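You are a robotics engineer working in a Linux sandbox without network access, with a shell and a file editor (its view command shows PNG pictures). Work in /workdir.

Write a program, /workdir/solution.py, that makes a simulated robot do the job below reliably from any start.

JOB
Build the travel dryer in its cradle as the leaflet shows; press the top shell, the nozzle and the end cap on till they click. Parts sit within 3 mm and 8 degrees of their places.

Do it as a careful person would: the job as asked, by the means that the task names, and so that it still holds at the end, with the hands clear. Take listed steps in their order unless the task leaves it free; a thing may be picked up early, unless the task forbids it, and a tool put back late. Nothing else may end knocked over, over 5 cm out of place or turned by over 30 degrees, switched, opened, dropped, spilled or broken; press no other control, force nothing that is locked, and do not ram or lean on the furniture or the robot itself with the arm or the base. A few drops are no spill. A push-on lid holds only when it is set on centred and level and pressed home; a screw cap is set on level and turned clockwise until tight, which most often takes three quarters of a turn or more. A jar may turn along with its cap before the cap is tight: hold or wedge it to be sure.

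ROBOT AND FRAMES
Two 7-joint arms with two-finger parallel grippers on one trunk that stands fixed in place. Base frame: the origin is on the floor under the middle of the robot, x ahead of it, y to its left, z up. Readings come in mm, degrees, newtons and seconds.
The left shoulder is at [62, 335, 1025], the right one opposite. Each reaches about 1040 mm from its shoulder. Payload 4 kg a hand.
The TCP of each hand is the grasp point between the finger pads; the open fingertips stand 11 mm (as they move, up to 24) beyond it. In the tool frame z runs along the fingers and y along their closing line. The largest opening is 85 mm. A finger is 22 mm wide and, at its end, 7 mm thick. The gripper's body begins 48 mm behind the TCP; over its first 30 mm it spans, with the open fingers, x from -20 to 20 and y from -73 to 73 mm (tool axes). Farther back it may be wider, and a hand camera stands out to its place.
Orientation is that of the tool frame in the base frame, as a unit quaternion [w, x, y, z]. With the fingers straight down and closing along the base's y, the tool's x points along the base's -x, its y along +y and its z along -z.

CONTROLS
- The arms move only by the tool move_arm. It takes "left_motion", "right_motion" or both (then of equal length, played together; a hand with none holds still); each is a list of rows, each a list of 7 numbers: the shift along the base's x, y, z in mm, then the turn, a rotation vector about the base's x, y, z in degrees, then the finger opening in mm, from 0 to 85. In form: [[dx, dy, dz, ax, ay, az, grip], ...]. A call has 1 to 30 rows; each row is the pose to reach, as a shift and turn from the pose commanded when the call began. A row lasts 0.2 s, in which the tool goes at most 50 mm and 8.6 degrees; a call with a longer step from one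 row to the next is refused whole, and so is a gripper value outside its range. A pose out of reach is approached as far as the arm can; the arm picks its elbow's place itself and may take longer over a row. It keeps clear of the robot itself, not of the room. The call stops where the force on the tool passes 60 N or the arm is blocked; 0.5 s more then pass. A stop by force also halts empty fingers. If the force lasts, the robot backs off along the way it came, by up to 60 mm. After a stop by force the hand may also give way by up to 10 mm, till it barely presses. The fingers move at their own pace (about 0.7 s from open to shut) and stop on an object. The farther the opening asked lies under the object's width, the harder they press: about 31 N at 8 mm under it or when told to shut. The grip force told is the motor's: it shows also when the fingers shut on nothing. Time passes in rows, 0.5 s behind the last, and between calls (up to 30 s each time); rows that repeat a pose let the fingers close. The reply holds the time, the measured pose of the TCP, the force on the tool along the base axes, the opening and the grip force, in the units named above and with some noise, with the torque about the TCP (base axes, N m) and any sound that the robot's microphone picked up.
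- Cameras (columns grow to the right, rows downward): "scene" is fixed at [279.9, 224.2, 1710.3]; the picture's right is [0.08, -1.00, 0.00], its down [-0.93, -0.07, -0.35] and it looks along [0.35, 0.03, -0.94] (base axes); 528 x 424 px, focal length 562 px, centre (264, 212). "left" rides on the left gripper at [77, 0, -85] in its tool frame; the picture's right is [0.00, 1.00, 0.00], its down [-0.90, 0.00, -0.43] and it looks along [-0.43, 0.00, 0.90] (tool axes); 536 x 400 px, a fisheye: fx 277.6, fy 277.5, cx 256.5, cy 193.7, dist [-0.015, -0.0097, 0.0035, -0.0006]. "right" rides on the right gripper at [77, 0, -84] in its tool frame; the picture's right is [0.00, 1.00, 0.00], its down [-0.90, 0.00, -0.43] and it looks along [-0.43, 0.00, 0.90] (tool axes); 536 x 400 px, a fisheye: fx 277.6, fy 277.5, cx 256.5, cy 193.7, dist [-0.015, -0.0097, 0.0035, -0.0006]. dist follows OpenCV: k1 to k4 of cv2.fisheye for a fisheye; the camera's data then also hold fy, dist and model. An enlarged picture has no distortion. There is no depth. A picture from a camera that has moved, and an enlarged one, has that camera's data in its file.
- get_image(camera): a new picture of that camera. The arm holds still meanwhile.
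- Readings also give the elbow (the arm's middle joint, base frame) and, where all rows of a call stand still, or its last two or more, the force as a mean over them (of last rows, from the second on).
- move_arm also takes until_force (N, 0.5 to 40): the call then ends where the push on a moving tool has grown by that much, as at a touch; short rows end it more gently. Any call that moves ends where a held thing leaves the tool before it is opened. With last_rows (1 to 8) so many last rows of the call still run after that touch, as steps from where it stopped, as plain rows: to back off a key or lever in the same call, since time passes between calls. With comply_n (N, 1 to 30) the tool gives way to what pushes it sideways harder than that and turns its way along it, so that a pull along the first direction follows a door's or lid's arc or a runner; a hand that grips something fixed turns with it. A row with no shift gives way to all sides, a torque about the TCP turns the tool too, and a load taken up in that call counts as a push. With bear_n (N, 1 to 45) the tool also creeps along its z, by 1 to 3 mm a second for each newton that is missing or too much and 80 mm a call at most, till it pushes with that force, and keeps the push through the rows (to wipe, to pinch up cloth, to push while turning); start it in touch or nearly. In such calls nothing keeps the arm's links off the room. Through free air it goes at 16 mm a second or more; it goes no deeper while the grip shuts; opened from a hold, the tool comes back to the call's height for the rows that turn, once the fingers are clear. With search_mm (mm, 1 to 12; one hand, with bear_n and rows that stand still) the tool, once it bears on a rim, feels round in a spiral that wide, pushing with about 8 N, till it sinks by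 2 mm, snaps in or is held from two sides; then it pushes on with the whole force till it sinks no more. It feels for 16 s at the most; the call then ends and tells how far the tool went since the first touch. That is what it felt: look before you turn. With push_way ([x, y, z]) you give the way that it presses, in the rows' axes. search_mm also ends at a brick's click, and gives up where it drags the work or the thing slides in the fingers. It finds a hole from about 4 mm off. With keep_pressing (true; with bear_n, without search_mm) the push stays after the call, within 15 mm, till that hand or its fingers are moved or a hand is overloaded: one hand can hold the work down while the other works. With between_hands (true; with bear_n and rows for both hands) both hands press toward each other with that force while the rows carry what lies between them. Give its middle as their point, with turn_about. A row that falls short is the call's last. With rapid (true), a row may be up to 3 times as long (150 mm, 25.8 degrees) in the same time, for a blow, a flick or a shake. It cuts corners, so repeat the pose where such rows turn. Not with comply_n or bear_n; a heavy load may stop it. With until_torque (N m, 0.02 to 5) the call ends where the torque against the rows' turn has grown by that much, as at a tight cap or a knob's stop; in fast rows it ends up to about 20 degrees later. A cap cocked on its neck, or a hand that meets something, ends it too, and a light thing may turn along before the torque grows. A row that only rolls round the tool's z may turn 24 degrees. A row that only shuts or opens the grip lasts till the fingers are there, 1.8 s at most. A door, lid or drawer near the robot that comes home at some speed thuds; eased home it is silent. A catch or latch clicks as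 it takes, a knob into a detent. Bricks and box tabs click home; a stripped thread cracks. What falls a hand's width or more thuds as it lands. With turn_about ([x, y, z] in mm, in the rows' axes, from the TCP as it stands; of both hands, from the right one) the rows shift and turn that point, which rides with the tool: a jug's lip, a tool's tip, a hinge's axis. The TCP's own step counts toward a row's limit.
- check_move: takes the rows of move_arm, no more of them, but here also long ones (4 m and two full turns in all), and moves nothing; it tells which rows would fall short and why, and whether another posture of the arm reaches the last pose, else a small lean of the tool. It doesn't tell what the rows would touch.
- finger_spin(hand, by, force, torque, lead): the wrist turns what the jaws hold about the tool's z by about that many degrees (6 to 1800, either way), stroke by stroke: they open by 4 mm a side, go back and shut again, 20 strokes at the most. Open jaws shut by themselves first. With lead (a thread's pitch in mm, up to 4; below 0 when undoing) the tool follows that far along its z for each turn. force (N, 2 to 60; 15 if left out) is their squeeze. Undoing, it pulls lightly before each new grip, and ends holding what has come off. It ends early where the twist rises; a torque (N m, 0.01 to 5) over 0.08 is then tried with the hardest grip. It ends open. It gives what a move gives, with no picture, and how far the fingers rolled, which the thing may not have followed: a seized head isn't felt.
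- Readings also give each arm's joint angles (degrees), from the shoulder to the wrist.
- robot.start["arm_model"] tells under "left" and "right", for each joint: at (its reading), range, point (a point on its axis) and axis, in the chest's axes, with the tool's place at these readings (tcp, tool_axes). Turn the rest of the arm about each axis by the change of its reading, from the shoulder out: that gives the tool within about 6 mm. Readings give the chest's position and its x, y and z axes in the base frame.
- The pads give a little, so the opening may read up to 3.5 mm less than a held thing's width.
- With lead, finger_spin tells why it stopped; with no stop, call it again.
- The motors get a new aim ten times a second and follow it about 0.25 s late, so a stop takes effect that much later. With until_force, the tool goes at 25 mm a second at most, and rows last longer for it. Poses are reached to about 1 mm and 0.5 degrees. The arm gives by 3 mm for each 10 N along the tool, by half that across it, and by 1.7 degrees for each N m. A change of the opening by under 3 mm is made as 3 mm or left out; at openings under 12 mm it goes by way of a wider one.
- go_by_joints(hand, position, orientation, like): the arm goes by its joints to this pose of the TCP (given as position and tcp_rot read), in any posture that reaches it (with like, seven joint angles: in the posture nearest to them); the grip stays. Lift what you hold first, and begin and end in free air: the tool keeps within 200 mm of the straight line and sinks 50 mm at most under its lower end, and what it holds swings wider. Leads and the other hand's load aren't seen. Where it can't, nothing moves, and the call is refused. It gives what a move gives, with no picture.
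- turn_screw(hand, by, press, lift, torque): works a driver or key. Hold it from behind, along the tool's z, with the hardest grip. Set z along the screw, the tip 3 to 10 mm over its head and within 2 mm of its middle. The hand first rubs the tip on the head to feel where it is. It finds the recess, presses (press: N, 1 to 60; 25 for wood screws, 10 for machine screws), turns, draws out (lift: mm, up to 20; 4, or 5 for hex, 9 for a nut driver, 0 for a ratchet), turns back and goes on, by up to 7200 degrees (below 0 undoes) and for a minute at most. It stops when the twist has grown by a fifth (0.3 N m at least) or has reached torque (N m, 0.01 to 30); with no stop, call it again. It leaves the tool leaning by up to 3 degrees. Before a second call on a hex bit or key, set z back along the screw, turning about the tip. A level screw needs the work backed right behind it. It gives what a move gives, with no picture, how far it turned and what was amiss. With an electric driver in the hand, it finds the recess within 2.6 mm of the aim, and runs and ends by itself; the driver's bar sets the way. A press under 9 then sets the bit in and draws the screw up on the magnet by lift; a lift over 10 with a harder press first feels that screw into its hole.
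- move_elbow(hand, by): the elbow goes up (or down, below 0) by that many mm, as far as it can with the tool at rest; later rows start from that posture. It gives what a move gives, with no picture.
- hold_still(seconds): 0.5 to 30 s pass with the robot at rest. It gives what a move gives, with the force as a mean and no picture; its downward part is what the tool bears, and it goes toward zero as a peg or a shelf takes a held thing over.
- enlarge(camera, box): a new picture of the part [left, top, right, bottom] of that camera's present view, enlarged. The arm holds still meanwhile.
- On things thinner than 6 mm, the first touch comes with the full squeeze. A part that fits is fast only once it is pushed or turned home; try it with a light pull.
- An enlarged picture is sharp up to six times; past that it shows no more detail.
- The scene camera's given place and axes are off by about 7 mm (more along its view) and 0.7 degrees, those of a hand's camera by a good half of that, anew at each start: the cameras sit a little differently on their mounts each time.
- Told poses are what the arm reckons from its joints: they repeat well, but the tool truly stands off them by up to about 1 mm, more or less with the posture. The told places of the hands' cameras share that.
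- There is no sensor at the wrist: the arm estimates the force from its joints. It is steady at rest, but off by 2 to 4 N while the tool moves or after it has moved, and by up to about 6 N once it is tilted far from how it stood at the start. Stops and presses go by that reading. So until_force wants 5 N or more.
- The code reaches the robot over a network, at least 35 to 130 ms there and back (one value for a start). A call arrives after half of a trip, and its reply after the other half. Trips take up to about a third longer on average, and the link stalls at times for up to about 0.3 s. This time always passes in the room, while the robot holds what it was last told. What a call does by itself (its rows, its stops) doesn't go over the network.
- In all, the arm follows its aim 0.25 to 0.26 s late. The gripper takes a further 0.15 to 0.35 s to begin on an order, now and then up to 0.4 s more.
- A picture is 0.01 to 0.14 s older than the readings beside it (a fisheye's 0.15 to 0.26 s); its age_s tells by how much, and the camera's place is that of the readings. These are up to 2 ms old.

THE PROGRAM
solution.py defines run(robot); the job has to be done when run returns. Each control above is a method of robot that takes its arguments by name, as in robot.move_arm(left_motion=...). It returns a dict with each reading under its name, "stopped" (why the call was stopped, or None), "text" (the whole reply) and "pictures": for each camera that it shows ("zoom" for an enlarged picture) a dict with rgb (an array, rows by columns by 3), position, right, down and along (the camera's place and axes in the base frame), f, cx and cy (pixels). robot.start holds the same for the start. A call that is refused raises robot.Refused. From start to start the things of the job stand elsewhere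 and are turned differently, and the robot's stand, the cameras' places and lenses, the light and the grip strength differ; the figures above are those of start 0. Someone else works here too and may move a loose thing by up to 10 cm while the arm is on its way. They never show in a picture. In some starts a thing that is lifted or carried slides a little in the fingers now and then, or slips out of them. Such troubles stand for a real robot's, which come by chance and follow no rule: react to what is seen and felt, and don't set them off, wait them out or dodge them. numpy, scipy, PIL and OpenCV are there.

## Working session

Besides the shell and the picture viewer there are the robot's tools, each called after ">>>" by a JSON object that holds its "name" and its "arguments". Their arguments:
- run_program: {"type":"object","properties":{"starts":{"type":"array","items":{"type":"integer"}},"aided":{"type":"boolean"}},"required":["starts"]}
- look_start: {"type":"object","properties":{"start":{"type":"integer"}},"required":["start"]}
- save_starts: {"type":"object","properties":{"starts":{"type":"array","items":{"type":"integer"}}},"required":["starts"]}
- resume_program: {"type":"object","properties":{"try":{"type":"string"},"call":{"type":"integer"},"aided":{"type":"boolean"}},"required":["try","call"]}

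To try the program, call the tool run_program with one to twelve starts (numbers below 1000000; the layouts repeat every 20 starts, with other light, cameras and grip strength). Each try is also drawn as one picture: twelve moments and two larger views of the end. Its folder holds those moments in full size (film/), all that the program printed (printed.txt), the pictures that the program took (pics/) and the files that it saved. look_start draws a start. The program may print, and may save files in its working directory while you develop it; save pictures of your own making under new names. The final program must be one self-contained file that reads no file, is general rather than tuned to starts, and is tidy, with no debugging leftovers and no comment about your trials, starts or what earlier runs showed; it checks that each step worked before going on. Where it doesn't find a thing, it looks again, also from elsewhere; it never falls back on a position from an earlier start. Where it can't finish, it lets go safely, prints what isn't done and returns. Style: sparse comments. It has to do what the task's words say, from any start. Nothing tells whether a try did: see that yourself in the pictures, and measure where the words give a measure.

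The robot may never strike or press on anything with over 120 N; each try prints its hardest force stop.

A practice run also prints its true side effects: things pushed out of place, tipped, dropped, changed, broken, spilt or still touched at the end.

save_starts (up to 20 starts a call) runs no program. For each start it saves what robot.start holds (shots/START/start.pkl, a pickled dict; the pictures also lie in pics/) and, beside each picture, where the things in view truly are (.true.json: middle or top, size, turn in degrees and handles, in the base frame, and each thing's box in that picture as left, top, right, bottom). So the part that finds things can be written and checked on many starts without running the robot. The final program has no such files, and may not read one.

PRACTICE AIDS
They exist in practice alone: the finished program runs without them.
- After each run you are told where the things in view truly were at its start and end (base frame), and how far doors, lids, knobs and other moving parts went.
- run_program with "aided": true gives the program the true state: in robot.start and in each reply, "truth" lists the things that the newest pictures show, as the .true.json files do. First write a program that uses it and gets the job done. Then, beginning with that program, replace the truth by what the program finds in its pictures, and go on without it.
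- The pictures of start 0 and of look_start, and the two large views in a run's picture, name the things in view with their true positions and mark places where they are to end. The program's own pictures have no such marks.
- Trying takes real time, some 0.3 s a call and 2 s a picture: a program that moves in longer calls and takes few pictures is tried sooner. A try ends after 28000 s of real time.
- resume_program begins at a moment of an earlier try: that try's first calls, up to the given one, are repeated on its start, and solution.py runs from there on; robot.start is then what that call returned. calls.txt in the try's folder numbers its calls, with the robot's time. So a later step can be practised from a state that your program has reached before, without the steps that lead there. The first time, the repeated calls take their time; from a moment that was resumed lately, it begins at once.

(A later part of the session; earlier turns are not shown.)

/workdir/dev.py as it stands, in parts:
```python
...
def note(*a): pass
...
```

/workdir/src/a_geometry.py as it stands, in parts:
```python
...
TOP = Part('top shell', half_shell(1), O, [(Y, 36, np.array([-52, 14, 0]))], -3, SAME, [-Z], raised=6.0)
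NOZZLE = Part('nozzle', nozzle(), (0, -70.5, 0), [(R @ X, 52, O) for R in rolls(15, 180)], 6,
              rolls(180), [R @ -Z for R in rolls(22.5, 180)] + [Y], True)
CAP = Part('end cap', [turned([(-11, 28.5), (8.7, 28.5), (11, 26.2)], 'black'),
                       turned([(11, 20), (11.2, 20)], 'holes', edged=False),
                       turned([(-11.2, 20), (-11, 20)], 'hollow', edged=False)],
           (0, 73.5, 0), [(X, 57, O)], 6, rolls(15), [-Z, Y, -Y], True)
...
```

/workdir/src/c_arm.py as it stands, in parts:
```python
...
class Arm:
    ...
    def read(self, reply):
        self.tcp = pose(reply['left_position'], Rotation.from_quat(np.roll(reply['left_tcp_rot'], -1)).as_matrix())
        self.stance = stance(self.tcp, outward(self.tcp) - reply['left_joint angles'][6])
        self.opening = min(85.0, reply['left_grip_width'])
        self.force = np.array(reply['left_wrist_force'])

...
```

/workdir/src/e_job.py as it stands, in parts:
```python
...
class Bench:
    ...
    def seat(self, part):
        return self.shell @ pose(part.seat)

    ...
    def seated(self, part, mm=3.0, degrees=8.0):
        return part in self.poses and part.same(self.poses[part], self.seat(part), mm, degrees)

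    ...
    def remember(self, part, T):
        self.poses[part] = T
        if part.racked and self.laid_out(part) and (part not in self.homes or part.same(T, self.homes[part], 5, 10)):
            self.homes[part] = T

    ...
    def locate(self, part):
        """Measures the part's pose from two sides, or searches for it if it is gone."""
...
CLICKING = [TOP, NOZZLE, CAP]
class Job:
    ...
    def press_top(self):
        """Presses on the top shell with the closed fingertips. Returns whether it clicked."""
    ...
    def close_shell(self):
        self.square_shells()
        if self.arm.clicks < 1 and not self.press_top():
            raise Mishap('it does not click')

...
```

```bash
cd /workdir && cat src/e_job.py
```

```text
# ---------------------------------------------------------------- the bench

class Bench:
    """What is known of the things on the table, and the looks that keep it up to date."""

    def __init__(self, arm):
        self.arm, self.shell, self.poses, self.homes, self.leads, self.views = arm, None, {}, {}, [], []

    def seat(self, part):
        return self.shell @ pose(part.seat)

    def things(self, *but, hollow=False):
        fixed = [] if BOTTOM in but else [(TROUGH if hollow else BOTTOM.shape, self.shell), (CRADLE, self.shell)]
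        return fixed + [(part.shape, T) for part, T in self.poses.items() if part not in but]

    def obstacles(self, *but):
        return self.things(*but, hollow=True) + [(SURROUNDINGS, self.shell)]

    def on_table(self, place):
        x, y, _ = at(inv(self.shell), place)
        return -230 < x < 130 and -460 < y < 300

    def seated(self, part, mm=3.0, degrees=8.0):
        return part in self.poses and part.same(self.poses[part], self.seat(part), mm, degrees)

    def laid_out(self, part):
        """Whether it rests upright on the table or in its rack, where its pose is known best."""
        T = self.poses[part]
        return part.upright(T) and abs(at(T, part.points)[:, 2].min() - TABLE - part.raised / 2) < 1.5 + part.raised

    def remember(self, part, T):
        self.poses[part] = T
        if part.racked and self.laid_out(part) and (part not in self.homes or part.same(T, self.homes[part], 5, 10)):
            self.homes[part] = T

    def find_shell(self):
        for y in 300, 420, 180, 60:
            view = self.arm.look(np.array([680, y, TABLE]), 220, 250)
            colours = view.sample(view.rgb, corners(range(560, 820, 8), range(y - 200, y + 200, 8), [TABLE])[None])[0]
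            bluish = colours[colours[:, 2] > 0.95 * colours[:, 0]]
            if len(bluish) < 100:
                continue
            self.arm.lens.mat = np.median(bluish, 0)
            if calibrate(view) < 0.6:
                continue
            for seen in sightings([view], BOTTOM, lambda place: 560 < place[0] < 840, [], BOTTOM.downs)[:2]:
                close = self.arm.look(at(seen.pose, [-45, 0, 0]), 125, 115)
                sure, _, self.shell = confirm([close], BOTTOM, seen.pose, [])
                note('shell', seen.sure, sure, self.shell) #D
                if sure > 0.5:
                    self.views = [view]
                    return
        raise LookupError('the bottom shell is not to be seen in its cradle')

    def refit_shell(self, view, *more):
        """Follows the shell, which has a little play in its cradle; seated parts go with it."""
        T, share = fit(BOTTOM.shape, self.shell, [view], [1.5, 1.5, 0, 0, 0, 0.7], 2, [*self.things(BOTTOM), *more])
        note('refit', share, T) #D
        if share > 0.4:
            T = pose((T + self.shell)[:3, 3] / 2, rot(Z * (yaw_of(T) + yaw_of(self.shell)) / 2))
            self.poses |= {part: T @ inv(self.shell) @ U for part, U in self.poses.items() if self.seated(part)}
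            self.shell = T

    def survey(self, heading=0, thorough=False):
        """Looks over the table for all the parts that aren't seated."""
        places = [(-100, 180), (-100, -230)] + [(-40, -60), (-20, 150)] * thorough
        self.views = self.views[:not thorough] + [
            self.arm.look(at(self.shell, [x, y, TABLE - self.shell[2, 3]]), 220, 175, heading) for x, y in places]
        loose = [part for part in (TOP, SCREEN, CAPACITOR, HEATER, NOZZLE, MOTOR, BUTTON, CAP, INLET, SWITCH, GRILLE)
                 if not self.seated(part)]
        others, self.leads = self.things(*loose), []
        for part in loose:
            found = sightings(self.views, part, self.on_table, others, part.downs[:None if thorough else 1])
            others += [(part.shape, seen.pose) for seen in found[:1] if seen.sure > 0.7]
            self.leads += found
            self.poses.pop(part, None)
        for seen in agreed(self.leads):
            self.poses[seen.part] = seen.pose
            note(seen.part, 'survey', seen.sure, seen.pose) #D

    def glance(self, part):
        """Updates the pose of a part that the hand hovers over, if it is still about where it was."""
        T = self.poses[part]
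        place = at(T, part.middle)
        view = self.arm.view(place, 25 + 0.55 * part.size)
        found = sightings([view], part, lambda p: norm(p[:2] - place[:2]) < 15 + 0.3 * part.size, self.things(part),
                          part.downs[:self.laid_out(part)], [T])
        note(part, 'glance', [s.sure for s in found[:3]], found[0].pose) #D
        if found[0].sure < (0.42 if part.same(found[0].pose, T, 7, 12) else 0.55):
            return False
        self.remember(part, found[0].pose)
        return True

    def examine(self, part, place, within=25):
        """Looks closely from two sides for the part, in whatever way it lies. Returns the surest sighting."""
        place, within = np.array([*place[:2], TABLE + 30]), within + 0.4 * part.size
        views = [self.arm.look(place, 90 + within / 2, 15 + 1.1 * within, heading) for heading in (-65, 65)]
        found = sightings(views, part, lambda p: norm(p[:2] - place[:2]) < within, self.things(part), part.downs)[:2]
        # A pose that needs no support but the table is preferred to one that fits about as well.
        free = [pinpoint(views, part, seen.pose, self.things(part)) for seen in found]
        if max((seen.sure for seen in found + free), default=0) < 0.65:
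            free += tumbled(views, part, place, within, self.things(part, hollow=True))
        found += [Sighting(0.87 * sure, part, T) for sure, _, T in free if supported(part, T, self.things(part, hollow=True))]
        if part in self.poses and norm((self.seat(part)[:3, 3] - place)[:2]) < within:
            found.append(pinpoint(views, part, self.seat(part), self.things(part, *INNARDS * part.big)))
        found.sort(key=lambda seen: -seen.sure)
        note(part, 'examine', place, [s.sure for s in found[:4]], found[0].pose if found else None, truth_of(part)) #D
        return found[0] if found else Sighting(0.0, part, None)

    def likely_places(self, part, near):
        """Places to examine for a lost part, each with how far round it to look."""
        view = self.arm.look(np.array([*near[:2], TABLE]), 190, 170)
        leads = sightings([view], part, self.on_table, self.things(part), part.downs)
        note(part, 'leads', [s.sure for s in leads[:4]], [s.pose[:2, 3] for s in leads[:4]], truth_of(part)) #D
        yield from ((at(seen.pose, part.middle), 25) for seen in leads[:2] if seen.sure > 0.45)
        if norm((near - self.shell[:3, 3])[:2]) < 200:
            yield at(self.shell, [-40, 0, 0]), 95
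        yield from ((at(seen.pose, part.middle), 25) for seen in leads[:3] if seen.sure > 0.3)
        for heading in 0, 75, -75:
            self.survey(heading, True)
            self.poses.pop(part, None)
            leads = [seen for seen in self.leads if seen.part is part]
            note(part, 'leads', [s.sure for s in leads[:4]], [s.pose[:2, 3] for s in leads[:4]]) #D
            yield from ((at(seen.pose, part.middle), 25) for seen in leads[:3] if seen.sure > 0.3)
            yield at(self.shell, [-40, heading / 2, 0]), 95

    def search(self, part, near):
        """Finds a part that isn't where it was thought to be."""
        self.poses.pop(part, None)
        tried, found = [], []
        for place, within in self.likely_places(part, near):
            if any(norm((place - other)[:2]) < 15 for other in tried):
                continue
            tried.append(place)
            seen = self.examine(part, place, within)
            if within > 25 and seen.sure > 0.25:
                seen = self.examine(part, at(seen.pose, part.middle))
            found.append(seen)
            best = max(found, key=lambda seen: seen.sure)
            if best.sure > max(0.38, 0.57 - 0.03 * len(found)):
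                self.remember(part, best.pose)
                return
        raise LookupError(f'the {part.name} is nowhere to be seen')

    def locate(self, part):
        """Measures the part's pose from two sides, or searches for it if it is gone."""
        place = at(self.poses[part], part.middle)
        seen = self.examine(part, place)
        if seen.sure > (0.35 if seen.sure and part.same(seen.pose, self.poses[part], 5, 12) else 0.5):
            self.remember(part, seen.pose)
        else:
            self.search(part, place)

    def sits(self, part, view):
        """Whether the part sits in its place; if this view leaves a doubt, it is looked at from two sides."""
        seat, others = self.seat(part), self.things(part, *INNARDS * part.big)
        T, share = fit(part.shape, seat, [view], [1.5, 1.5, 0.3 + 2 * part.big, 2, 2, 2], 2, others)
        good, _ = rate(view, part, T, others, share)
        note(part, 'sits', good, (inv(seat) @ T)[:3, 3], rotvec(inv(seat) @ T), truth_of(part)) #D
        self.poses[part] = T
        if good < 0.4 or not self.seated(part, 2.5 + 3 * part.big, 6):
            self.poses[part] = seat
            self.locate(part)
        if self.seated(part, 3.5 + 4 * part.big):
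            self.poses[part] = seat
        return self.seated(part)

    def spots(self, part):
        """Free places on the mat, well within reach, the nearest to the part first."""
        places = at(self.shell, corners(range(-170, 60, 15), range(-240, 230, 15), [TABLE - self.shell[2, 3]]))
        places = places[norm((places - SHOULDER)[:, :2]) < 690]
        ring = np.array([R @ X * r for R in map(rot, np.outer(range(0, 360, 30), Z)) for r in (0.3, 0.6)]) * part.size
        points = places[:, None] + ring
        mat = np.max([view.sample(view.stuff['mat'], points) * view.inside(view.project(points)) for view in self.views], 0)
        free = places[part.big | ((mat > 0.5).mean(1) > 0.95)]
        free = [p for p in free if clearance(np.vstack([p + ring + z * Z for z in (10, 35)]), self.things(part)) > 8]
        return sorted(free, key=lambda p: norm(p - self.poses[part][:3, 3]))[:40:2]


# ---------------------------------------------------------------- the job

# Offsets at which a part is offered to its place, till it goes in.
TRIES = [(0, 0), (-1, 0), (0, 1.2), (0, -1.2), (1, 0), (-1.2, 1.2), (-1.2, -1.2), (1.2, 1.2), (1.2, -1.2),
         (-2.2, 0), (0, 2.4), (0, -2.4), (2.2, 0)]
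CLICKING = [TOP, NOZZLE, CAP]


class Job:
    def __init__(self, robot):
        self.arm = Arm(robot)
        self.bench = Bench(self.arm)
        self.done, self.doubtful, self.taken_from, self.last_seen = [], False, None, {}

    def plan(self, part):
        """How to take the part: to its seat if that can be done, else to a better place or side."""
        bench, arm = self.bench, self.arm
        T, seat, things = bench.poses[part], bench.seat(part), bench.obstacles(part)
        direct = seating_plans(part, T, seat, things) if bench.laid_out(part) else []
        direct.sort(key=lambda found: found[0] + abs(stance(found[1].start @ found[1].grasp.hand)[3] - arm.stance[3]) / 300)

        def candidates():
            yield from (plan for _, plan in direct[:4])
            if not part.racked or part in bench.homes:
                yield from itertools.islice(moving_plans(part, T, seat, things, bench.spots(part), bench.homes.get(part)), 8)

        for plan in candidates():
            take, put = (U @ plan.grasp.hand for U in (plan.start, seat if plan.end is None else plan.end))
            if arm.can_follow([backed(take, STANDOFF), take, shifted(take, 50 * Z), shifted(put, 40 * Z), put]):
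                note(part, 'take', stance(take), 'put', stance(put), plan.grasp.width, plan.end is None) #D
                return plan
        return None

    def approach(self, part):
        """Brings the open hand over the part, and sees that it is still there. Returns the plan, if there is one."""
        bench, arm = self.bench, self.arm
        located = part not in bench.poses
        if located:
            bench.search(part, self.last_seen.get(part, bench.shell[:3, 3]))
        plan = self.plan(part)
        for _ in range(3):
            if plan is not None:
                arm.grip = min(85, plan.grasp.width + PLAY)
                arm.travel(backed(plan.start @ plan.grasp.hand, STANDOFF))
            if plan is None or (located and not bench.laid_out(part)) or not bench.glance(part):
                if located:
                    break
                bench.locate(part)
                located = True
            plan = self.plan(part)
            if plan is not None:
                left = inv(arm.tcp) @ backed(plan.start @ plan.grasp.hand, STANDOFF)
                if norm(left[:3, 3]) < 25 and norm(rotvec(left)) < 25:
                    break
        return plan

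    def drag(self, part):
        """Draws a part that can't be gripped where it lies into the open."""
        bench, arm = self.bench, self.arm
        for hand, shift in itertools.islice(drag_plans(part, bench.poses[part], bench.obstacles(part)), 6):
            if arm.can_follow([backed(hand, 40), hand, shifted(hand, shift)]):
                note(part, 'drag', stance(hand), shift) #D
                arm.grip = 0
                arm.travel(backed(hand, 40))
                arm.touch(shifted(hand, -3 * Z))
                arm.play([np.r_[shift * k / 12, O] for k in range(13)], bear_n=6, push_way=[0, 0, -1])
                arm.go(backed(shifted(hand, shift + 8 * Z), 40), 20)
                bench.poses[part] = shifted(bench.poses[part], shift)
                return bench.locate(part)
        raise Mishap('the hand has no way to take it')

    def take(self, part, plan):
        """Grips the part. Returns its pose in the tool frame."""
        bench, arm, width, hand = self.bench, self.arm, plan.grasp.width, plan.start @ plan.grasp.hand
        arm.grip = min(85, width + PLAY)
        if norm((arm.tcp - backed(hand, STANDOFF))[:3, 3]) > 25:
            arm.travel(backed(hand, STANDOFF))
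        arm.go_exactly(backed(hand, 35))
        if arm.touch(hand, 7) > 3:
            raise Mishap('the fingers met something on their way down')
        arm.set_grip(width - 9)
        note(part, 'grip', arm.opening, (inv(hand) @ arm.tcp)[:3, 3]) #D
        held, share = inv(plan.grasp.hand), 1.0
        held[[0, 2], 3] = (inv(arm.tcp) @ plan.start)[[0, 2], 3]
        if plan.end is None:
            view = arm.view(at(plan.start, part.middle), 20 + 0.55 * part.size)
            T, share = fit(part.shape, arm.tcp @ held, [view], [1, 0.5, 0, 0, 0.3, 0], 1.5,
                           bench.things(part) + [RACKS] * part.racked, arm.tcp[:3, :3])
            note(part, 'in hand', share, (inv(arm.tcp) @ T - held)[:3, 3]) #D
            held[0, 3] += np.clip((inv(arm.tcp) @ T - held)[0, 3], -1.5, 1.5) / 2
        if abs(arm.opening - width) > 2.5 or share < 0.45:
            arm.set_grip(max(width, arm.opening) + PLAY)
            raise Mishap('it is not between the fingers as it should be')
        self.taken_from = part, plan.start, arm.tcp
        del bench.poses[part]
        return held

    def carry(self, part, held, T):
        arm, hand = self.arm, T @ inv(held)
        points = np.vstack([hand_points(round(arm.opening)), at(held, part.cloud)])
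        arm.travel(hand, carrying_height(arm.tcp, hand, points, self.bench.obstacles()), 30)

    def let_go(self):
        arm = self.arm
        arm.set_grip(max(15, arm.opening + 7))
        self.taken_from = None
        arm.go(backed(arm.tcp, 50), 25)

    def lower(self, hand, enough, offsets=TRIES):
        """Feels for the offset at which the hand sinks to its aim. Returns how far it stays short of that."""
        arm, tries = self.arm, []
        for offset in offsets:
            aim = shifted(hand, [*offset, -0.5])
            arm.go_exactly(shifted(aim, Z * (max(tries)[0] + 4 if tries else 15)))
            tries.append((arm.touch(aim), offset))
            note('short', tries[-1], (arm.tcp - hand)[:3, 3], arm.force) #D
            if tries[-1][0] < enough:
                return tries[-1][0]
            arm.go(shifted(arm.tcp, 4 * Z))
        aim = shifted(hand, [*min(tries)[1], -0.5])
        arm.go_exactly(shifted(aim, Z * (max(tries)[0] + 4)))
        return arm.touch(aim, 10)

    def put_down(self, part, held, T):
        arm, hand = self.arm, T @ inv(held)
        self.carry(part, held, shifted(T, 15 * Z))
        if part in (SCREEN, GRILLE):
            self.lower(hand, 2.5, [(0, 0), (0, 1.5), (0, -1.5), (0, 3), (0, -3)])
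        arm.touch(shifted(hand, -(5 + part.raised) * Z))
        self.let_go()
        self.bench.poses[part] = T

    def hover(self, part, held, offset):
        """Holds the part off its seat and measures both anew. Returns its pose in the tool frame."""
        bench, arm = self.bench, self.arm
        self.carry(part, held, bench.seat(part) @ pose(offset))
        view = arm.view(at(bench.shell, 0.5 * np.array(part.seat) + [-20, 0, 10]), 95)
        # It may have slid down between the pads, which doesn't show on the discs, seen edge on.
        if part not in (SCREEN, GRILLE):
            T, share = max((fit(part.shape, shifted(arm.tcp @ held, -mm * Z), [view], [0.3, 0.3, 2, 0, 0.7, 0], 1.5,
                                bench.things(), arm.tcp[:3, :3]) for mm in (0, 3.5, 7)), key=lambda found: found[1])
            slid = (arm.tcp @ held - T)[2, 3] - 0.4
            note(part, 'slid', slid, share) #D
            if 1.8 < slid < 10 and share > 0.6:
                held = inv(arm.tcp) @ shifted(arm.tcp @ held, -slid * Z)
        if part in INNARDS:
            bench.refit_shell(view, (part.shape, arm.tcp @ held))
        return held

    def insert(self, part, held):
        bench, arm = self.bench, self.arm
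        held = self.hover(part, held, Z * (12 - part.points[:, 2].min() + 20 * part.big))
        if self.lower(bench.seat(part) @ pose(-0.6 * X * part.big) @ inv(held), 2.6 + 0.6 * part.big) > 8:
            raise Mishap('it does not go into its place')
        self.let_go()
        view = arm.view(at(bench.shell, 0.5 * np.array(part.seat) + [-20, 0, 10]), 95)
        if part in INNARDS:
            bench.poses[part] = bench.seat(part)
            bench.refit_shell(view)
        if not bench.sits(part, view):
            raise Mishap('it does not sit in its place')

    def square_shells(self):
        """Pinches both shells at the mouth, the rear and the handle, which brings them flush."""
        arm = self.arm
        for x, y, width, heading in (0, -73.5, 46, -90), (0, 74.5, 51, -90), (-125.5, 14, 36, 0):
            hand = self.bench.shell @ hand_pose(np.r_[x, y, fingertip(width) - 6, heading, O])
            arm.grip = width + 2 * PLAY
            arm.travel(shifted(hand, 25 * Z), TABLE + 110)
            if arm.touch(hand) < 2:
                arm.set_grip(width - 4)
                note('pinch', arm.opening) #D
                arm.set_grip(width + PLAY)
        arm.go(lifted(arm.tcp, TABLE + 110), 25)

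    def press_top(self):
        """Presses on the top shell with the closed fingertips. Returns whether it clicked."""
        arm, before = self.arm, self.arm.clicks
        for x, y, z, force in (-42, 14, 14, 32), (0, 8, 30, 36), (-55, 14, 14, 44):
            hand = self.bench.shell @ hand_pose(np.r_[x, y, z + fingertip(0), 0, O])
            arm.grip = 0
            arm.travel(shifted(hand, 15 * Z), TABLE + 110)
            if arm.touch(shifted(hand, -3 * Z)) < 10:
                arm.play([np.zeros(6)] * 14, bear_n=force, comply_n=2)
            note('pressed', force, (arm.tcp - hand)[:3, 3], arm.force, arm.sounds) #D
            arm.go(shifted(hand, 30 * Z), 15)
            if arm.clicks > before:
                break
        return arm.clicks > before

    def close_shell(self):
        self.square_shells()
        if self.arm.clicks < 1 and not self.press_top():
            raise Mishap('it does not click')

    def ease_off(self, way):
        for _ in range(3):
            if abs(self.arm.force @ way) > 3:
                self.arm.play([np.r_[0.85 * (self.arm.force @ way) * way, O]] * 2)

    def gap(self, part, held):
        """How far the held end piece is from being home."""
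        return (inv(self.bench.seat(part)) @ self.arm.tcp @ held)[1, 3] * np.sign(part.seat[1])

    def shove(self, part, held, way):
        """Pushes the end piece along the barrel till it clicks or sticks. Returns whether it clicked."""
        arm, turns = self.arm, 0
        # The dryer gives way in its cradle, so the piece has to turn with it to come home square.
        turn, most = (0.6 * Z, 21) if part is NOZZLE else (-0.2 * self.bench.shell[:3, 0], 24)
        for step in range(20):
            push, gap, heard = -arm.force @ way, self.gap(part, held), len(arm.sounds)
            if gap < -7 or push > 10 and gap > 6.5:
                break
            turning = push > 5 and turns < 6
            turns += turning
            wiggle = rot(way * 90 * step) @ Z * 1.5 * (push > most)
            arm.play([np.r_[way * 3.5 * (push < most), turn * turning + wiggle]])
            note(part, 'push', self.gap(part, held), arm.force, rotvec(inv(self.bench.seat(part)) @ arm.tcp @ held), arm.sounds) #D
            if 'snap' in arm.sounds[heard:] and self.gap(part, held) < 1.5:
                return True
        return False

    def holds(self, part, held, way):
        """Pulls lightly at the end piece. If it isn't fast, this draws it off the barrel."""
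        arm = self.arm
        for _ in range(16):
            gap = self.gap(part, held)
            if gap > 17 or gap < 3 and arm.force @ way > 6.5:
                break
            arm.play([np.r_[-3 * way, O]])
            note(part, 'pull', self.gap(part, held), arm.force, arm.sounds) #D
        self.ease_off(way)
        return self.gap(part, held) < 3

    def push_home(self, part, held):
        """Pushes the end piece home and lets go of it if it stays there."""
        arm, way = self.arm, -np.sign(part.seat[1]) * self.bench.shell[:3, 1]
        clicked = self.shove(part, held, way)
        self.ease_off(way)
        if not (clicked and arm.clicks > CLICKING.index(part)) and not self.holds(part, held, way):
            return False
        self.let_go()
        self.bench.poses[part] = self.bench.seat(part)
        return True

    def push_on(self, part, held):
        """Slides the nozzle or the end cap onto the barrel till it clicks."""
        bench, arm = self.bench, self.arm
        out, entered = np.sign(part.seat[1]) * Y, 0
        held = self.hover(part, held, 24 * out)
        for dx, dz in (0, 0), (0, 1.3), (0, -1.3), (1.3, 0), (-1.3, 0), (1.2, 1.8), (-1.2, 1.8), (1.2, -1.8), (-1.2, -1.8):
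            def off(mm):
                return bench.seat(part) @ pose(mm * out + [dx, 0, dz], rot(-X * (part is CAP))) @ inv(held)

            arm.go(off(18))
            arm.go(off(17))
            arm.go(off(5), 3, np.inf)
            note(part, 'enter', dx, dz, self.gap(part, held), arm.force) #D
            if self.gap(part, held) > (9.8 if part is NOZZLE else 7.5):
                self.ease_off(bench.shell[:3, 1])
            elif self.push_home(part, held):
                return
            elif (entered := entered + 1) == 3:
                break
        arm.go(off(24))
        raise Mishap('it does not click onto the barrel')

    def push_again(self, part):
        """Grips an end piece that is on the barrel and pushes it home."""
        bench, arm = self.bench, self.arm
        grasp = next(g for g in seating_grasps(part) if g.hand[1, 0] * part.seat[1] > 0)
        along = (inv(bench.seat(part)) @ bench.poses[part])[1, 3]
        held = self.take(part, Plan(grasp, bench.seat(part) @ pose(along * Y), None))
        self.taken_from = part, bench.homes[part], bench.homes[part] @ inv(held)
        if not self.push_home(part, held):
            self.push_on(part, held)

    def secure(self):
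        """Sees to it that all the parts which have clicked are still fast; one may pop out as the next goes on."""
        bench = self.bench
        clicked = [part for part in CLICKING if part in self.done]
        if self.arm.clicks < len(clicked):
            self.press_top()
        for part in reversed(clicked[1:]):
            if self.arm.clicks < len(clicked):
                self.done.remove(part)
                bench.locate(part)

    def review(self):
        """Looks whether the parts that were seated still are."""
        bench = self.bench
        view = self.arm.look(at(bench.shell, [-45, 0, 0]), 125, 115)
        bench.refit_shell(view)
        self.done, self.doubtful = [part for part in self.done if bench.sits(part, view)], False

    def recover(self):
        """Puts back what the hand still holds, and brings the hand clear."""
        arm = self.arm
        if self.taken_from is not None:
            part, T, hand = self.taken_from
            self.last_seen[part] = arm.tcp[:3, 3]
            if arm.opening > arm.grip + 3:
                arm.travel(shifted(hand, 15 * Z), TABLE + 125, 30)
                arm.touch(hand)
                self.let_go()
                self.bench.poses[part] = T
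        self.taken_from = None
        arm.go(backed(arm.tcp, 20), 25, 10)
        arm.go(lifted(arm.tcp, TABLE + 125), 25, 25)

    def advance(self, part):
        """Takes the next step with this part. Returns whether it is in its place then."""
        bench = self.bench
        if part in (NOZZLE, CAP) and bench.seated(part, 11, 12):
            self.push_again(part)
            return True
        plan = self.approach(part)
        if plan is None:
            self.drag(part)
            return False
        held = self.take(part, plan)
        if plan.end is not None:
            self.put_down(part, held, plan.end)
            return False
        if part in (NOZZLE, CAP):
            self.push_on(part, held)
        else:
            self.insert(part, held)
        if part is TOP:
            self.close_shell()
        return True

    def run(self):
        bench, troubled, steps = self.bench, False, Counter()
        self.arm.park_other()
        bench.find_shell()
        bench.survey()
        while todo := [part for part in PARTS if part not in self.done]:
            part = todo[0]
            steps[part] += 1
            if steps[part] > 14:
                raise LookupError(f'the {part.name} will not go into its place')
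            try:
                if troubled:
                    troubled = False
                    self.recover()
                if part is TOP and self.doubtful and TOP in bench.poses and bench.laid_out(TOP):
                    self.review()
                elif self.advance(part):
                    self.done.append(part)
                    self.secure()
            except Mishap as mishap:
                print(f'{part.name}: {mishap}; trying again')
                troubled = self.doubtful = True


def run(robot):
    job = Job(robot)
    try:
        job.run()
    except (Mishap, LookupError, robot.Refused) as reason:
        print(f'Giving up: {reason}. Not done:', ', '.join(part.name for part in PARTS if part not in job.done))
    for _ in range(3):
        with suppress(Mishap, robot.Refused):
            job.recover()
            break
```

```bash
cd /workdir && cat src/z_debug.py build.py dev.py q.py; cat t5.py t9.py
```

```text
import pickle, time, os
cv2.setNumThreads(1)
STATE={'n':0,'clock':0,'truth':{}}
LOG=open('log.txt','w',buffering=1)
def fmt(a):
    if isinstance(a,Part): return a.name
    if isinstance(a,np.ndarray) and a.shape==(4,4): return 'T'+fmt(a[:3,3])+fmt(rotvec(a))
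    if isinstance(a,(np.ndarray,list,tuple)): return '['+' '.join(fmt(x) for x in a)+']'
    if isinstance(a,(float,np.floating)): return f'{a:.2f}' if abs(a)<1 else f'{a:.1f}'
    return str(a)
def note(*a):
    LOG.write(f"{STATE['clock']:.0f}s c{getattr(STATE['job'].arm.robot,'n',0) if 'job' in STATE and hasattr(STATE['job'],'arm') else 0} p{STATE['n']} "+' '.join(map(fmt,a))+'\n')
def trace(arm,rows,options,reply):
    STATE['clock']=reply['clock']
    if reply['stopped'] and 'until_force' not in options or 'heard' in reply['text'] or 'search_mm' in options:
        note('  !',reply['stopped'],reply['text'].partition('heard')[2][:40],arm.stance[:4],arm.opening, reply['text'][-250:].replace('\n',' ') if 'search_mm' in options else '')
def keep(arm,reply):
    STATE['n']+=1
    P=dict(reply['pictures']['zoom']); P['tool']=(arm.tcp[:3,3],arm.tcp[:3,:3]); P['w']=arm.opening; P['truth']=reply.get('truth'); P['lens']=(arm.lens.mount,arm.lens.mat)
    b=STATE['job'].bench; P['shell']=b.shell; P['poses']={p.name:T for p,T in b.poses.items()}
    P['rgb']=cv2.imencode('.png',P['rgb'])[1]
    pickle.dump(P,open(f"v{STATE['n']}.pkl",'wb'))
_init=Job.__init__
def init(self,robot):
    STATE['job']=self; _init(self,robot)
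Job.__init__=init
_print=print
def print(*a):
    note('PRINT',*a)
    if not str(a[0]).startswith('   '): _print(f"{STATE['clock']:.0f}s",*map(fmt,a))

class Counting:
    def __init__(s,r): s._r=r; s.start=r.start; s.Refused=r.Refused; s.n=0
    def __getattr__(s,k):
        def f(**kw):
            out=getattr(s._r,k)(**kw); s.n+=1
            if out.get('truth'): STATE['truth'].update({t['name']:t for t in out['truth']})
            return out
        return f
_run=run
def run(robot): _run(Counting(robot))
def truth(job,*names):
    r=job.arm.robot.get_image(camera='scene')
    return ' | '.join(f"{t['name'][:6]} {[int(x) for x in t['centre']]} {int(t['yaw'])} {t['tilt']}" for t in r['truth'] if any(n in t['name'] for n in names))
def resumed(robot,run,k):
    P=pickle.load(open(f'/workdir/runs/{run}/v{k}.pkl','rb')); S=pickle.load(open(f"/workdir/shots/{int(run.split('start')[1])%20}/start.pkl",'rb'))
    robot=Counting(robot); now=robot.start if 'left_position' in robot.start else robot.hold_still(seconds=.5); robot.start=S
    job=Job(robot); job.arm.read(now); job.arm.lens=Lens(*P['lens']); BY={p.name:p for p in PARTS}; job.arm.sounds.clear()
    job.bench.shell=P['shell']; job.bench.poses={BY[n]:T for n,T in P['poses'].items()}; job.arm.grip=job.arm.opening
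    return job
def truth_of(part):
    t=STATE['truth'].get({'nozzle':'slim nozzle'}.get(part.name,part.name))
    return '' if t is None else f"TRUE {[int(x) for x in t['centre']]} {int(t['yaw'])} {t['tilt']}"
import sys,glob
dev=len(sys.argv)>1
s=''.join(open(f).read() for f in sorted(glob.glob('/workdir/src/[a-e]_*.py')))
if dev:
    s+=open('/workdir/src/z_debug.py').read()
    for x in sys.argv[2:]: s+=open(x).read()
else: s=''.join(l for l in s.splitlines(True) if not l.rstrip().endswith('#D'))
compile(s,'solution.py','exec'); open('/workdir/solution.py','w').write(s); print(s.count('\n'),'lines')
import glob,pickle,os
for f in sorted(glob.glob('/workdir/src/[a-e]_*.py')): exec(compile(open(f).read(),f,'exec'))
from mont import mont
np.set_printoptions(precision=2,suppress=True,linewidth=200)
BY={p.name:p for p in PARTS+[BOTTOM]}; SHAPES={k:p.shape for k,p in BY.items()}
NAME={'slim nozzle':'nozzle'}
def loadP(path):
    P=pickle.load(open(path,'rb'))
    if isinstance(P,dict) and 'lens' in P: P['rgb']=cv2.imdecode(P['rgb'],1)
    return P
def V(run,k):
    P=loadP(glob.glob(f'/workdir/runs/{run:03d}_*')[0]+f'/v{k}.pkl' if isinstance(run,int) else f'/workdir/runs/{run}/v{k}.pkl'); v=mkview(P,Lens(*P['lens'])); v.P=P; v.shell=P['shell']; v.poses={BY[n]:T for n,T in P['poses'].items()}; return v
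def note(*a): pass
def mkview(P,mount):
    return View(P,pose(*P['tool']),min(85,P['w']),mount)
def mount0(P):
    C=np.stack([P[k] for k in('right','down','along')],1); return pose(C.T@(P['position']-P['tool'][0]))
def draw(view,shape,T,others=(),im=None,up=1,crop=False):
    if im is None:
        im=(255*(view.rgb[...,::-1]/255)**.7).astype(np.uint8); im=cv2.resize(im,None,fx=up,fy=up,interpolation=cv2.INTER_CUBIC)
    p,al,ac,tr,st=view.edges(shape,T,others); ol=tr>.5
    uv=(view.project(p)+.5)*up-.5
    for q,o in zip(uv,ol): cv2.circle(im,(int(q[0]*16),int(q[1]*16)),14,(0,255,0) if o else (255,0,255),-1,cv2.LINE_AA,4)
    if crop and len(uv):
        c=(uv.min(0)+uv.max(0))/2; r=np.ptp(uv,axis=0).max()*.62; im=cv2.resize(cv2.getRectSubPix(im,(int(2*r),int(2*r)),tuple(c.tolist())),(crop,crop),interpolation=cv2.INTER_AREA)
    return im
def truth_pose(t):
    n=NAME.get(t['name'],t['name']); c=np.array(t['centre']); y=t['yaw']
    if n=='bottom shell': return pose(c+[53,0,14.6])
    R=rot(Z*{'heater':y+180,'fan motor':y+112.5}.get(n,0 if n in('nozzle','end cap','mouth grille','intake screen') else y+90))
    P=np.vstack([s.points for s in SHAPES[n]]); return pose(c-R@((P.min(0)+P.max(0))/2),R)

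def lens0(P):
    L=Lens(mount0(P)); v=mkview(P,L)
    g=np.stack(np.meshgrid(np.arange(560,820,4.),np.arange(100,500,4.),[740.],indexing='ij'),-1)[:,:,0]
    c=v.sample(v.rgb,g).reshape(-1,3); L.mat=np.median(c[c[:,2]>c[:,0]*.95],0); return L
def cal(n):
    M,m,T=pickle.load(open(f'runs/021_start{n}/cal.pk','rb')); return Lens(M,m),T
def lens3():
    Ps=[loadP(f) for f in sorted(glob.glob('/workdir/runs/005_start3/f*.pkl'))]
    m=np.mean([mount0(P)[:3,3] for P in Ps],0); x=loadP('/workdir/runs/005_start3/cal.pk')
    L=Lens(pose(m)@pose(x[3:6],rot(x[:3]))); L.mat=np.array([113.,128,130]); return L
def truth_of(part): return ''
import sys
exec(open('dev.py').read())
run=sys.argv[1]; ks=[int(k) for k in sys.argv[2].split(',')]
ims=[]
for k in ks:
    v=V(run,k); im=(255*(v.rgb[...,::-1]/255)**.7).astype(np.uint8)
    if len(sys.argv)>3:
        c=np.array([float(x) for x in sys.argv[3].split(',')]); p=at(v.shell,c[:3]); q=v.project(p); r=int(c[3]*v.f/norm(p-v.camera[:3,3]))
        im=cv2.getRectSubPix(im,(2*r,2*r),tuple(q.tolist()))
    im=cv2.resize(im,(500,500*im.shape[0]//im.shape[1]),interpolation=cv2.INTER_CUBIC); cv2.putText(im,str(k),(5,20),0,.7,(0,255,0),2); ims.append(im)
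    print(k,[(t['name'][:6],t['centre'],t['yaw'],t['tilt']) for t in (v.P['truth'] or []) if len(sys.argv)>4 and any(n in t['name'] for n in sys.argv[4].split(','))])
ims=[cv2.resize(i,(500,500)) for i in ims]
while len(ims)%3: ims.append(ims[0]*0)
cv2.imwrite('v/q.png',np.vstack([np.hstack(ims[i:i+3]) for i in range(0,len(ims),3)]))
from t1 import *
import sys
POSE=loadP('poses.pk')
def err(part,T,T0):
    return norm(T[:3,3]-T0[:3,3]),min(norm(rotvec((T[:3,:3]@S).T@T0[:3,:3])) for S in part.alike)
if __name__=='__main__':
  cv2.setNumThreads(1)
  for n in map(int,sys.argv[1].split(',')):
    L,S=cal(n); SV=[mkview(loadP(f'runs/021_start{n}/{k}.pkl'),L) for k in('s0','s1','s2')]; t=time.time()
    ok=lambda p:520<p[0]<850 and abs(p[1]-S[1,3]+50)<340
    F={BOTTOM:sightings(SV[:1],BOTTOM,ok,[],BOTTOM.downs)}; others=[(BOTTOM.shape,S)]
    for part in [TOP,SCREEN,CAPACITOR,HEATER,NOZZLE,MOTOR,BUTTON,CAP,INLET,SWITCH,GRILLE]:
        F[part]=sightings(SV,part,ok,others,part.downs[:1])
        if F[part] and F[part][0].sure>.68: others.append((part.shape,F[part][0].pose))
    A={s.part:s for s in agreed(sum(F.values(),[]))}
    out=''
    for part,f in F.items():
        T0=POSE[n,part.name]; good=lambda s:part.same(s.pose,T0,5,12)
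        tr=max([s.sure for s in f if good(s)],default=0); fa=max([s.sure for s in f if not good(s)],default=0)
        out+=f"{part.name[-6:]} {tr:.2f}/{fa:.2f}{'' if part in A and good(A[part]) else ' BAD' if part in A else ' MISS'} | "
    print(n,out,round(time.time()-t))
from t5 import *
for n in (0,1,5,8,11,14,18,19):
    L,S=cal(n); b=Bench(None); b.shell=S; b.poses={p:POSE[n,p.name] for p in PARTS}; b.views=[mkview(loadP(f'runs/021_start{n}/{k}.pkl'),L) for k in('s0','s1','s2')]
    out=''; t=time.time()
    for part in PARTS:
        T=b.poses[part]; d=seating_plans(part,T,b.seat(part),b.obstacles(part))
        if d: out+=f'{part.name[-5:]} {min(c for c,_ in d):.1f} | '
        else:
            sp=b.spots(part); m=next(moving_plans(part,T,b.seat(part),b.obstacles(part),sp,T),None)
            out+=f'{part.name[-5:]} MOVE {len(sp)} '+(f'w{m.grasp.width} {stance(m.start@m.grasp.hand).round()} {stance(m.end@m.grasp.hand).round()}' if m else 'NONE')+' | '
        b.poses[part]=b.seat(part)
    print(n,out.replace('. ',' ').replace('  ',' '),round(time.time()-t))
```

```bash
cd /workdir && (python3 t5.py 0,3,8,11 & python3 t5.py 14,16,19,5; wait) && python3 t9.py
```

```text
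14  shell 0.59/0.42 |  shell 0.67/0.60 | screen 0.74/0.27 | acitor 0.89/0.00 | heater 0.68/0.34 | nozzle 0.77/0.50 |  motor 0.66/0.24 | button 0.77/0.51 | nd cap 0.72/0.58 |  inlet 0.66/0.53 |  block 0.61/0.40 | grille 0.57/0.24 |  18
0  shell 0.59/0.00 |  shell 0.64/0.58 | screen 0.76/0.33 | acitor 0.83/0.44 | heater 0.76/0.41 | nozzle 0.79/0.51 |  motor 0.82/0.44 | button 0.72/0.56 | nd cap 0.74/0.60 |  inlet 0.73/0.45 |  block 0.52/0.34 | grille 0.66/0.43 |  18
0 creen 0.1 | rille 0.0 | eater 0.4 | motor MOVE 20 w40 [774 497 776 118 -13 -7  0.] [736 462 776 120 -13 -8  0.] | block 0.4 | utton 1.3 | inlet MOVE 20 w16 [ 807 299 775 -140  5  -6  0.] [ 682 370 775 -150  4  -6  0.] | citor 0.3 | shell 0.1 | ozzle 0.5 | d cap 0.4 |  2
1 creen 0.1 | rille 0.0 | eater 0.4 | motor MOVE 20 w40 [792 471 776 124 -12 -8  0.] [736 472 776 120 -13 -8  0.] | block 0.4 | utton 0.2 | inlet 0.5 | citor 0.3 | shell 1.4 | ozzle 0.5 | d cap 0.4 |  1
5 creen 0.1 | rille 0.1 | eater MOVE 20 w44 [791 540 776  9  2 -15  0.] [719 528 776  0  0 -15  0.] | motor MOVE 20 w38.5 [780 609 776 16  4 -14  0.] [700 563 776 30  7 -13  0.] | block 0.4 | utton 0.0 | inlet 0.8 | citor 0.3 | shell 0.2 | ozzle 0.6 | d cap 0.3 |  1
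8 creen 0.1 | rille 0.0 | eater 0.3 | motor MOVE 20 w38.5 [774 487 777 10  1 -7  0.] [736 476 777 -0  0 -8  0.] | block 0.2 | utton MOVE 20 w32 [809 301 768 -11 -1 -7  0.] [725 351 768 -60 -6 -4  0.] | inlet 0.3 | citor 0.3 | shell 0.2 | ozzle 0.5 | d cap 0.4 |  1
11 creen 0.1 | rille 0.0 | eater MOVE 18 w40 [789 439 777 65  7 -3  0.] [736 442 777 60  6 -4  0.] | motor 1.6 | block 0.1 | utton MOVE 20 w32 [609 115 768 -27 -0 -0  0.] [618 87 768 -0  0 -0  0.] | inlet 0.8 | citor 0.0 | shell 1.1 | ozzle 0.5 | d cap 0.4 |  1
14 creen 0.1 | rille 0.0 | eater 0.4 | motor 1.5 | block 0.1 | utton 0.2 | inlet 0.1 | citor MOVE 20 w12 [804 277 769 -8 -1 -7  0.] [727 187 769 -0 -0 -7  0.] | shell 0.1 | ozzle 0.5 | d cap 0.4 |  1
18 creen 0.1 | rille 0.1 | eater MOVE 20 w44 [788 464 776 18  2 -7  0.] [737 462 776 30  4 -6  0.] | motor MOVE 20 w38.5 [758 575 777 25  3 -7  0.] [717 529 777 30  4 -6  0.] | block 0.3 | utton 1.3 | inlet 0.0 | citor 0.0 | shell 0.1 | ozzle 0.5 | d cap 0.3 |  1
19 creen 0.1 | rille 0.0 | eater 0.5 | motor 1.4 | block 0.3 | utton MOVE 20 w32 [575 327 768  1  0  0 -0.] [569 354 768 60  0 -0  0.] | inlet 0.6 | citor 0.3 | shell 1.2 | ozzle 0.5 | d cap 0.4 |  1Traceback (most recent call last):
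  File "/workdir/t5.py", line 9, in <module>
    L,S=cal(n); SV=[mkview(loadP(f'runs/021_start{n}/{k}.pkl'),L) for k in('s0','s1','s2')]; t=time.time()
        ~~~^^^
  File "/workdir/dev.py", line 38, in cal
    M,m,T=pickle.load(open(f'runs/021_start{n}/cal.pk','rb')); return Lens(M,m),T
                      ~~~~^^^^^^^^^^^^^^^^^^^^^^^^^^^^^^^^^^
FileNotFoundError: [Errno 2] No such file or directory: 'runs/021_start16/cal.pk'
Traceback (most recent call last):
  File "/workdir/t5.py", line 9, in <module>
    L,S=cal(n); SV=[mkview(loadP(f'runs/021_start{n}/{k}.pkl'),L) for k in('s0','s1','s2')]; t=time.time()
        ~~~^^^
  File "/workdir/dev.py", line 38, in cal
    M,m,T=pickle.load(open(f'runs/021_start{n}/cal.pk','rb')); return Lens(M,m),T
                      ~~~~^^^^^^^^^^^^^^^^^^^^^^^^^^^^^^^^^^
FileNotFoundError: [Errno 2] No such file or directory: 'runs/021_start3/cal.pk'
```

```bash
cd /workdir && python3 - <<'E'
import re
p='src/e_job.py'; s=open(p).read()
s=s.replace("""            self.poses[seen.part] = seen.pose
            note(seen.part, 'survey'""","""            self.remember(seen.part, seen.pose)
            note(seen.part, 'survey'""")
s=s.replace("""        self.done, self.doubtful, self.taken_from, self.last_seen = [], False, None, {}
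""","""        self.done, self.doubtful, self.rechecks, self.taken_from, self.last_seen = [], False, 0, None, {}
""")
s=s.replace("""        bench = self.bench
        clicked = [part for part in CLICKING if part in self.done]
        if self.arm.clicks < len(clicked):
            self.press_top()
        for part in reversed(clicked[1:]):
            if self.arm.clicks < len(clicked):
                self.done.remove(part)
                bench.locate(part)
""","""        clicked = [part for part in CLICKING if part in self.done]
        if self.arm.clicks < len(clicked):
            self.press_top()
        if self.arm.clicks < len(clicked) and self.rechecks < 2:
            self.rechecks += 1
            self.done = [part for part in self.done if part not in (NOZZLE, CAP)]
""")
s=s.replace("""        bench = self.bench
        if part in (NOZZLE, CAP) and bench.seated(part, 11, 12):
""","""        bench = self.bench
        if part is TOP and self.arm.clicks > 0:
            bench.poses[part] = bench.seat(part)
            self.close_shell()
            return True
        if part in (NOZZLE, CAP) and bench.seated(part, 11, 12):
""")
open(p,'w').write(s)
E
python3 build.py dev
```

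```text
1604 lines
```

>>> {"name": "run_program", "arguments": {"starts": [0,19], "aided": true}}

```text
start 0: the program crashed; ended at 44 s after 14 calls; force stops 0; side effects: none; picture: runs/038_start0/film.png
truly, at the start (base frame, mm): heater middle [750.0, 412.0, 760.0], turned -168.0 degrees; fan motor middle [773.0, 499.0, 760.0], turned -85.0 degrees; mouth grille middle [682.0, 420.0, 761.0], turned 0.0 degrees; intake screen middle [682.0, 500.0, 764.0], turned 0.0 degrees; cold shot button middle [608.0, -9.0, 750.0], turned -133.0 degrees; switch block middle [567.0, 216.0, 750.0], turned 95.0 degrees; capacitor middle [568.0, 270.0, 750.0], turned -33.0 degrees; cord inlet middle [803.0, 296.0, 750.0], turned 40.0 degrees; top shell middle [713.0, 110.0, 763.0], turned -100.0 degrees; slim nozzle middle [596.0, 410.0, 766.0], turned 90.0 degrees; end cap middle [595.0, 511.0, 769.0], turned 180.0 degrees; new fan middle [668.0, -53.0, 752.0], turned -90.0 degrees; filter cap middle [728.0, -188.0, 884.0], turned -25.0 degrees; blow-dryer body middle [749.0, -142.0, 813.0], turned -25.0 degrees
truly, at the end (base frame, mm): heater middle [750.0, 412.0, 760.0], turned -168.0 degrees; fan motor middle [773.0, 499.0, 760.0], turned -85.0 degrees; mouth grille middle [682.0, 420.0, 761.0], turned 0.0 degrees; intake screen middle [682.0, 500.0, 764.0], turned 0.0 degrees; cold shot button middle [608.0, -9.0, 750.0], turned -133.0 degrees; switch block middle [567.0, 216.0, 750.0], turned 95.0 degrees; capacitor middle [568.0, 270.0, 750.0], turned -33.0 degrees; cord inlet middle [803.0, 296.0, 750.0], turned 40.0 degrees; top shell middle [713.0, 110.0, 763.0], turned -100.0 degrees; slim nozzle middle [596.0, 410.0, 766.0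], turned 90.0 degrees; end cap middle [595.0, 511.0, 769.0], turned 180.0 degrees; bottom shell middle [690.0, 293.0, 771.0], turned -90.0 degrees; travel dryer leaflet middle [933.0, 301.0, 873.0], turned -90.0 degrees; little funnel middle [703.0, -416.0, 762.0], turned -90.0 degrees
Traceback (most recent call last):
  File "solution.py", line 1592, in run
    def run(robot): _run(Counting(robot))
                    ~~~~^^^^^^^^^^^^^^^^^
  File "solution.py", line 1544, in run
    job.run()
    ~~~~~~~^^
  File "solution.py", line 1533, in run
    elif self.advance(part):
         ~~~~~~~~~~~~^^^^^^
  File "solution.py", line 1501, in advance
    plan = self.approach(part)
  File "solution.py", line 1227, in approach
    if plan is None or (located and not bench.laid_out(part)) or not bench.glance(part):
                                                                     ~~~~~~~~~~~~^^^^^^
  File "solution.py", line 1090, in glance
    part.downs[:self.laid_out(part)], [T])
    ~~~~~~~~~~^^^^^^^^^^^^^^^^^^^^^^
TypeError: slice indices must be integers or None or have an __index__ method

start 19: the program crashed; ended at 43 s after 16 calls; force stops 0; side effects: none; picture: runs/038_start19/film.png
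truly, at the start (base frame, mm): heater middle [763.0, 409.0, 760.0], turned -174.0 degrees; fan motor middle [761.0, 521.0, 760.0], turned -140.0 degrees; mouth grille middle [682.0, 420.0, 761.0], turned 0.0 degrees; intake screen middle [682.0, 500.0, 764.0], turned 0.0 degrees; cold shot button middle [576.0, 327.0, 750.0], turned 91.0 degrees; switch block middle [580.0, 52.0, 750.0], turned 84.0 degrees; capacitor middle [558.0, -28.0, 750.0], turned 180.0 degrees; cord inlet middle [584.0, 100.0, 750.0], turned 126.0 degrees; top shell middle [706.0, 79.0, 763.0], turned 85.0 degrees; slim nozzle middle [596.0, 410.0, 766.0], turned 90.0 degrees; end cap middle [595.0, 511.0, 769.0], turned 180.0 degrees; filter cap middle [728.0, -188.0, 884.0], turned -25.0 degrees; new fan middle [668.0, -53.0, 752.0], turned -90.0 degrees; blow-dryer body middle [749.0, -142.0, 813.0], turned -25.0 degrees
truly, at the end (base frame, mm): heater middle [763.0, 409.0, 760.0], turned -174.0 degrees; fan motor middle [761.0, 521.0, 760.0], turned -140.0 degrees; mouth grille middle [682.0, 420.0, 761.0], turned 0.0 degrees; intake screen middle [682.0, 500.0, 764.0], turned 0.0 degrees; cold shot button middle [576.0, 327.0, 750.0], turned 91.0 degrees; switch block middle [580.0, 52.0, 750.0], turned 84.0 degrees; capacitor middle [558.0, -28.0, 750.0], turned 180.0 degrees; cord inlet middle [584.0, 100.0, 750.0], turned 126.0 degrees; top shell middle [706.0, 79.0, 763.0], turned 85.0 degrees; slim nozzle middle [596.0, 410.0, 766.0], turned 90.0 degrees; end cap middle [595.0, 511.0, 769.0], turned 180.0 degrees; bottom shell middle [690.0, 293.0, 771.0], turned -90.0 degrees; travel dryer leaflet middle [931.0, 315.0, 873.0], turned -91.0 degrees; little funnel middle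 [703.0, -416.0, 762.0], turned -90.0 degrees
Traceback (most recent call last):
  File "solution.py", line 1592, in run
    def run(robot): _run(Counting(robot))
                    ~~~~^^^^^^^^^^^^^^^^^
  File "solution.py", line 1544, in run
    job.run()
    ~~~~~~~^^
  File "solution.py", line 1533, in run
    elif self.advance(part):
         ~~~~~~~~~~~~^^^^^^
  File "solution.py", line 1501, in advance
    plan = self.approach(part)
  File "solution.py", line 1227, in approach
    if plan is None or (located and not bench.laid_out(part)) or not bench.glance(part):
                                                                     ~~~~~~~~~~~~^^^^^^
  File "solution.py", line 1090, in glance
    part.downs[:self.laid_out(part)], [T])
    ~~~~~~~~~~^^^^^^^^^^^^^^^^^^^^^^
TypeError: slice indices must be integers or None or have an __index__ method
```

```bash
cd /workdir && sed -i 's/part.downs\[:self.laid_out(part)\], \[T\])/part.downs[:1] if self.laid_out(part) else [], [T])/' src/e_job.py && python3 build.py dev; python3 -m pyflakes solution.py 2>/dev/null | head
```

```text
1604 lines
```

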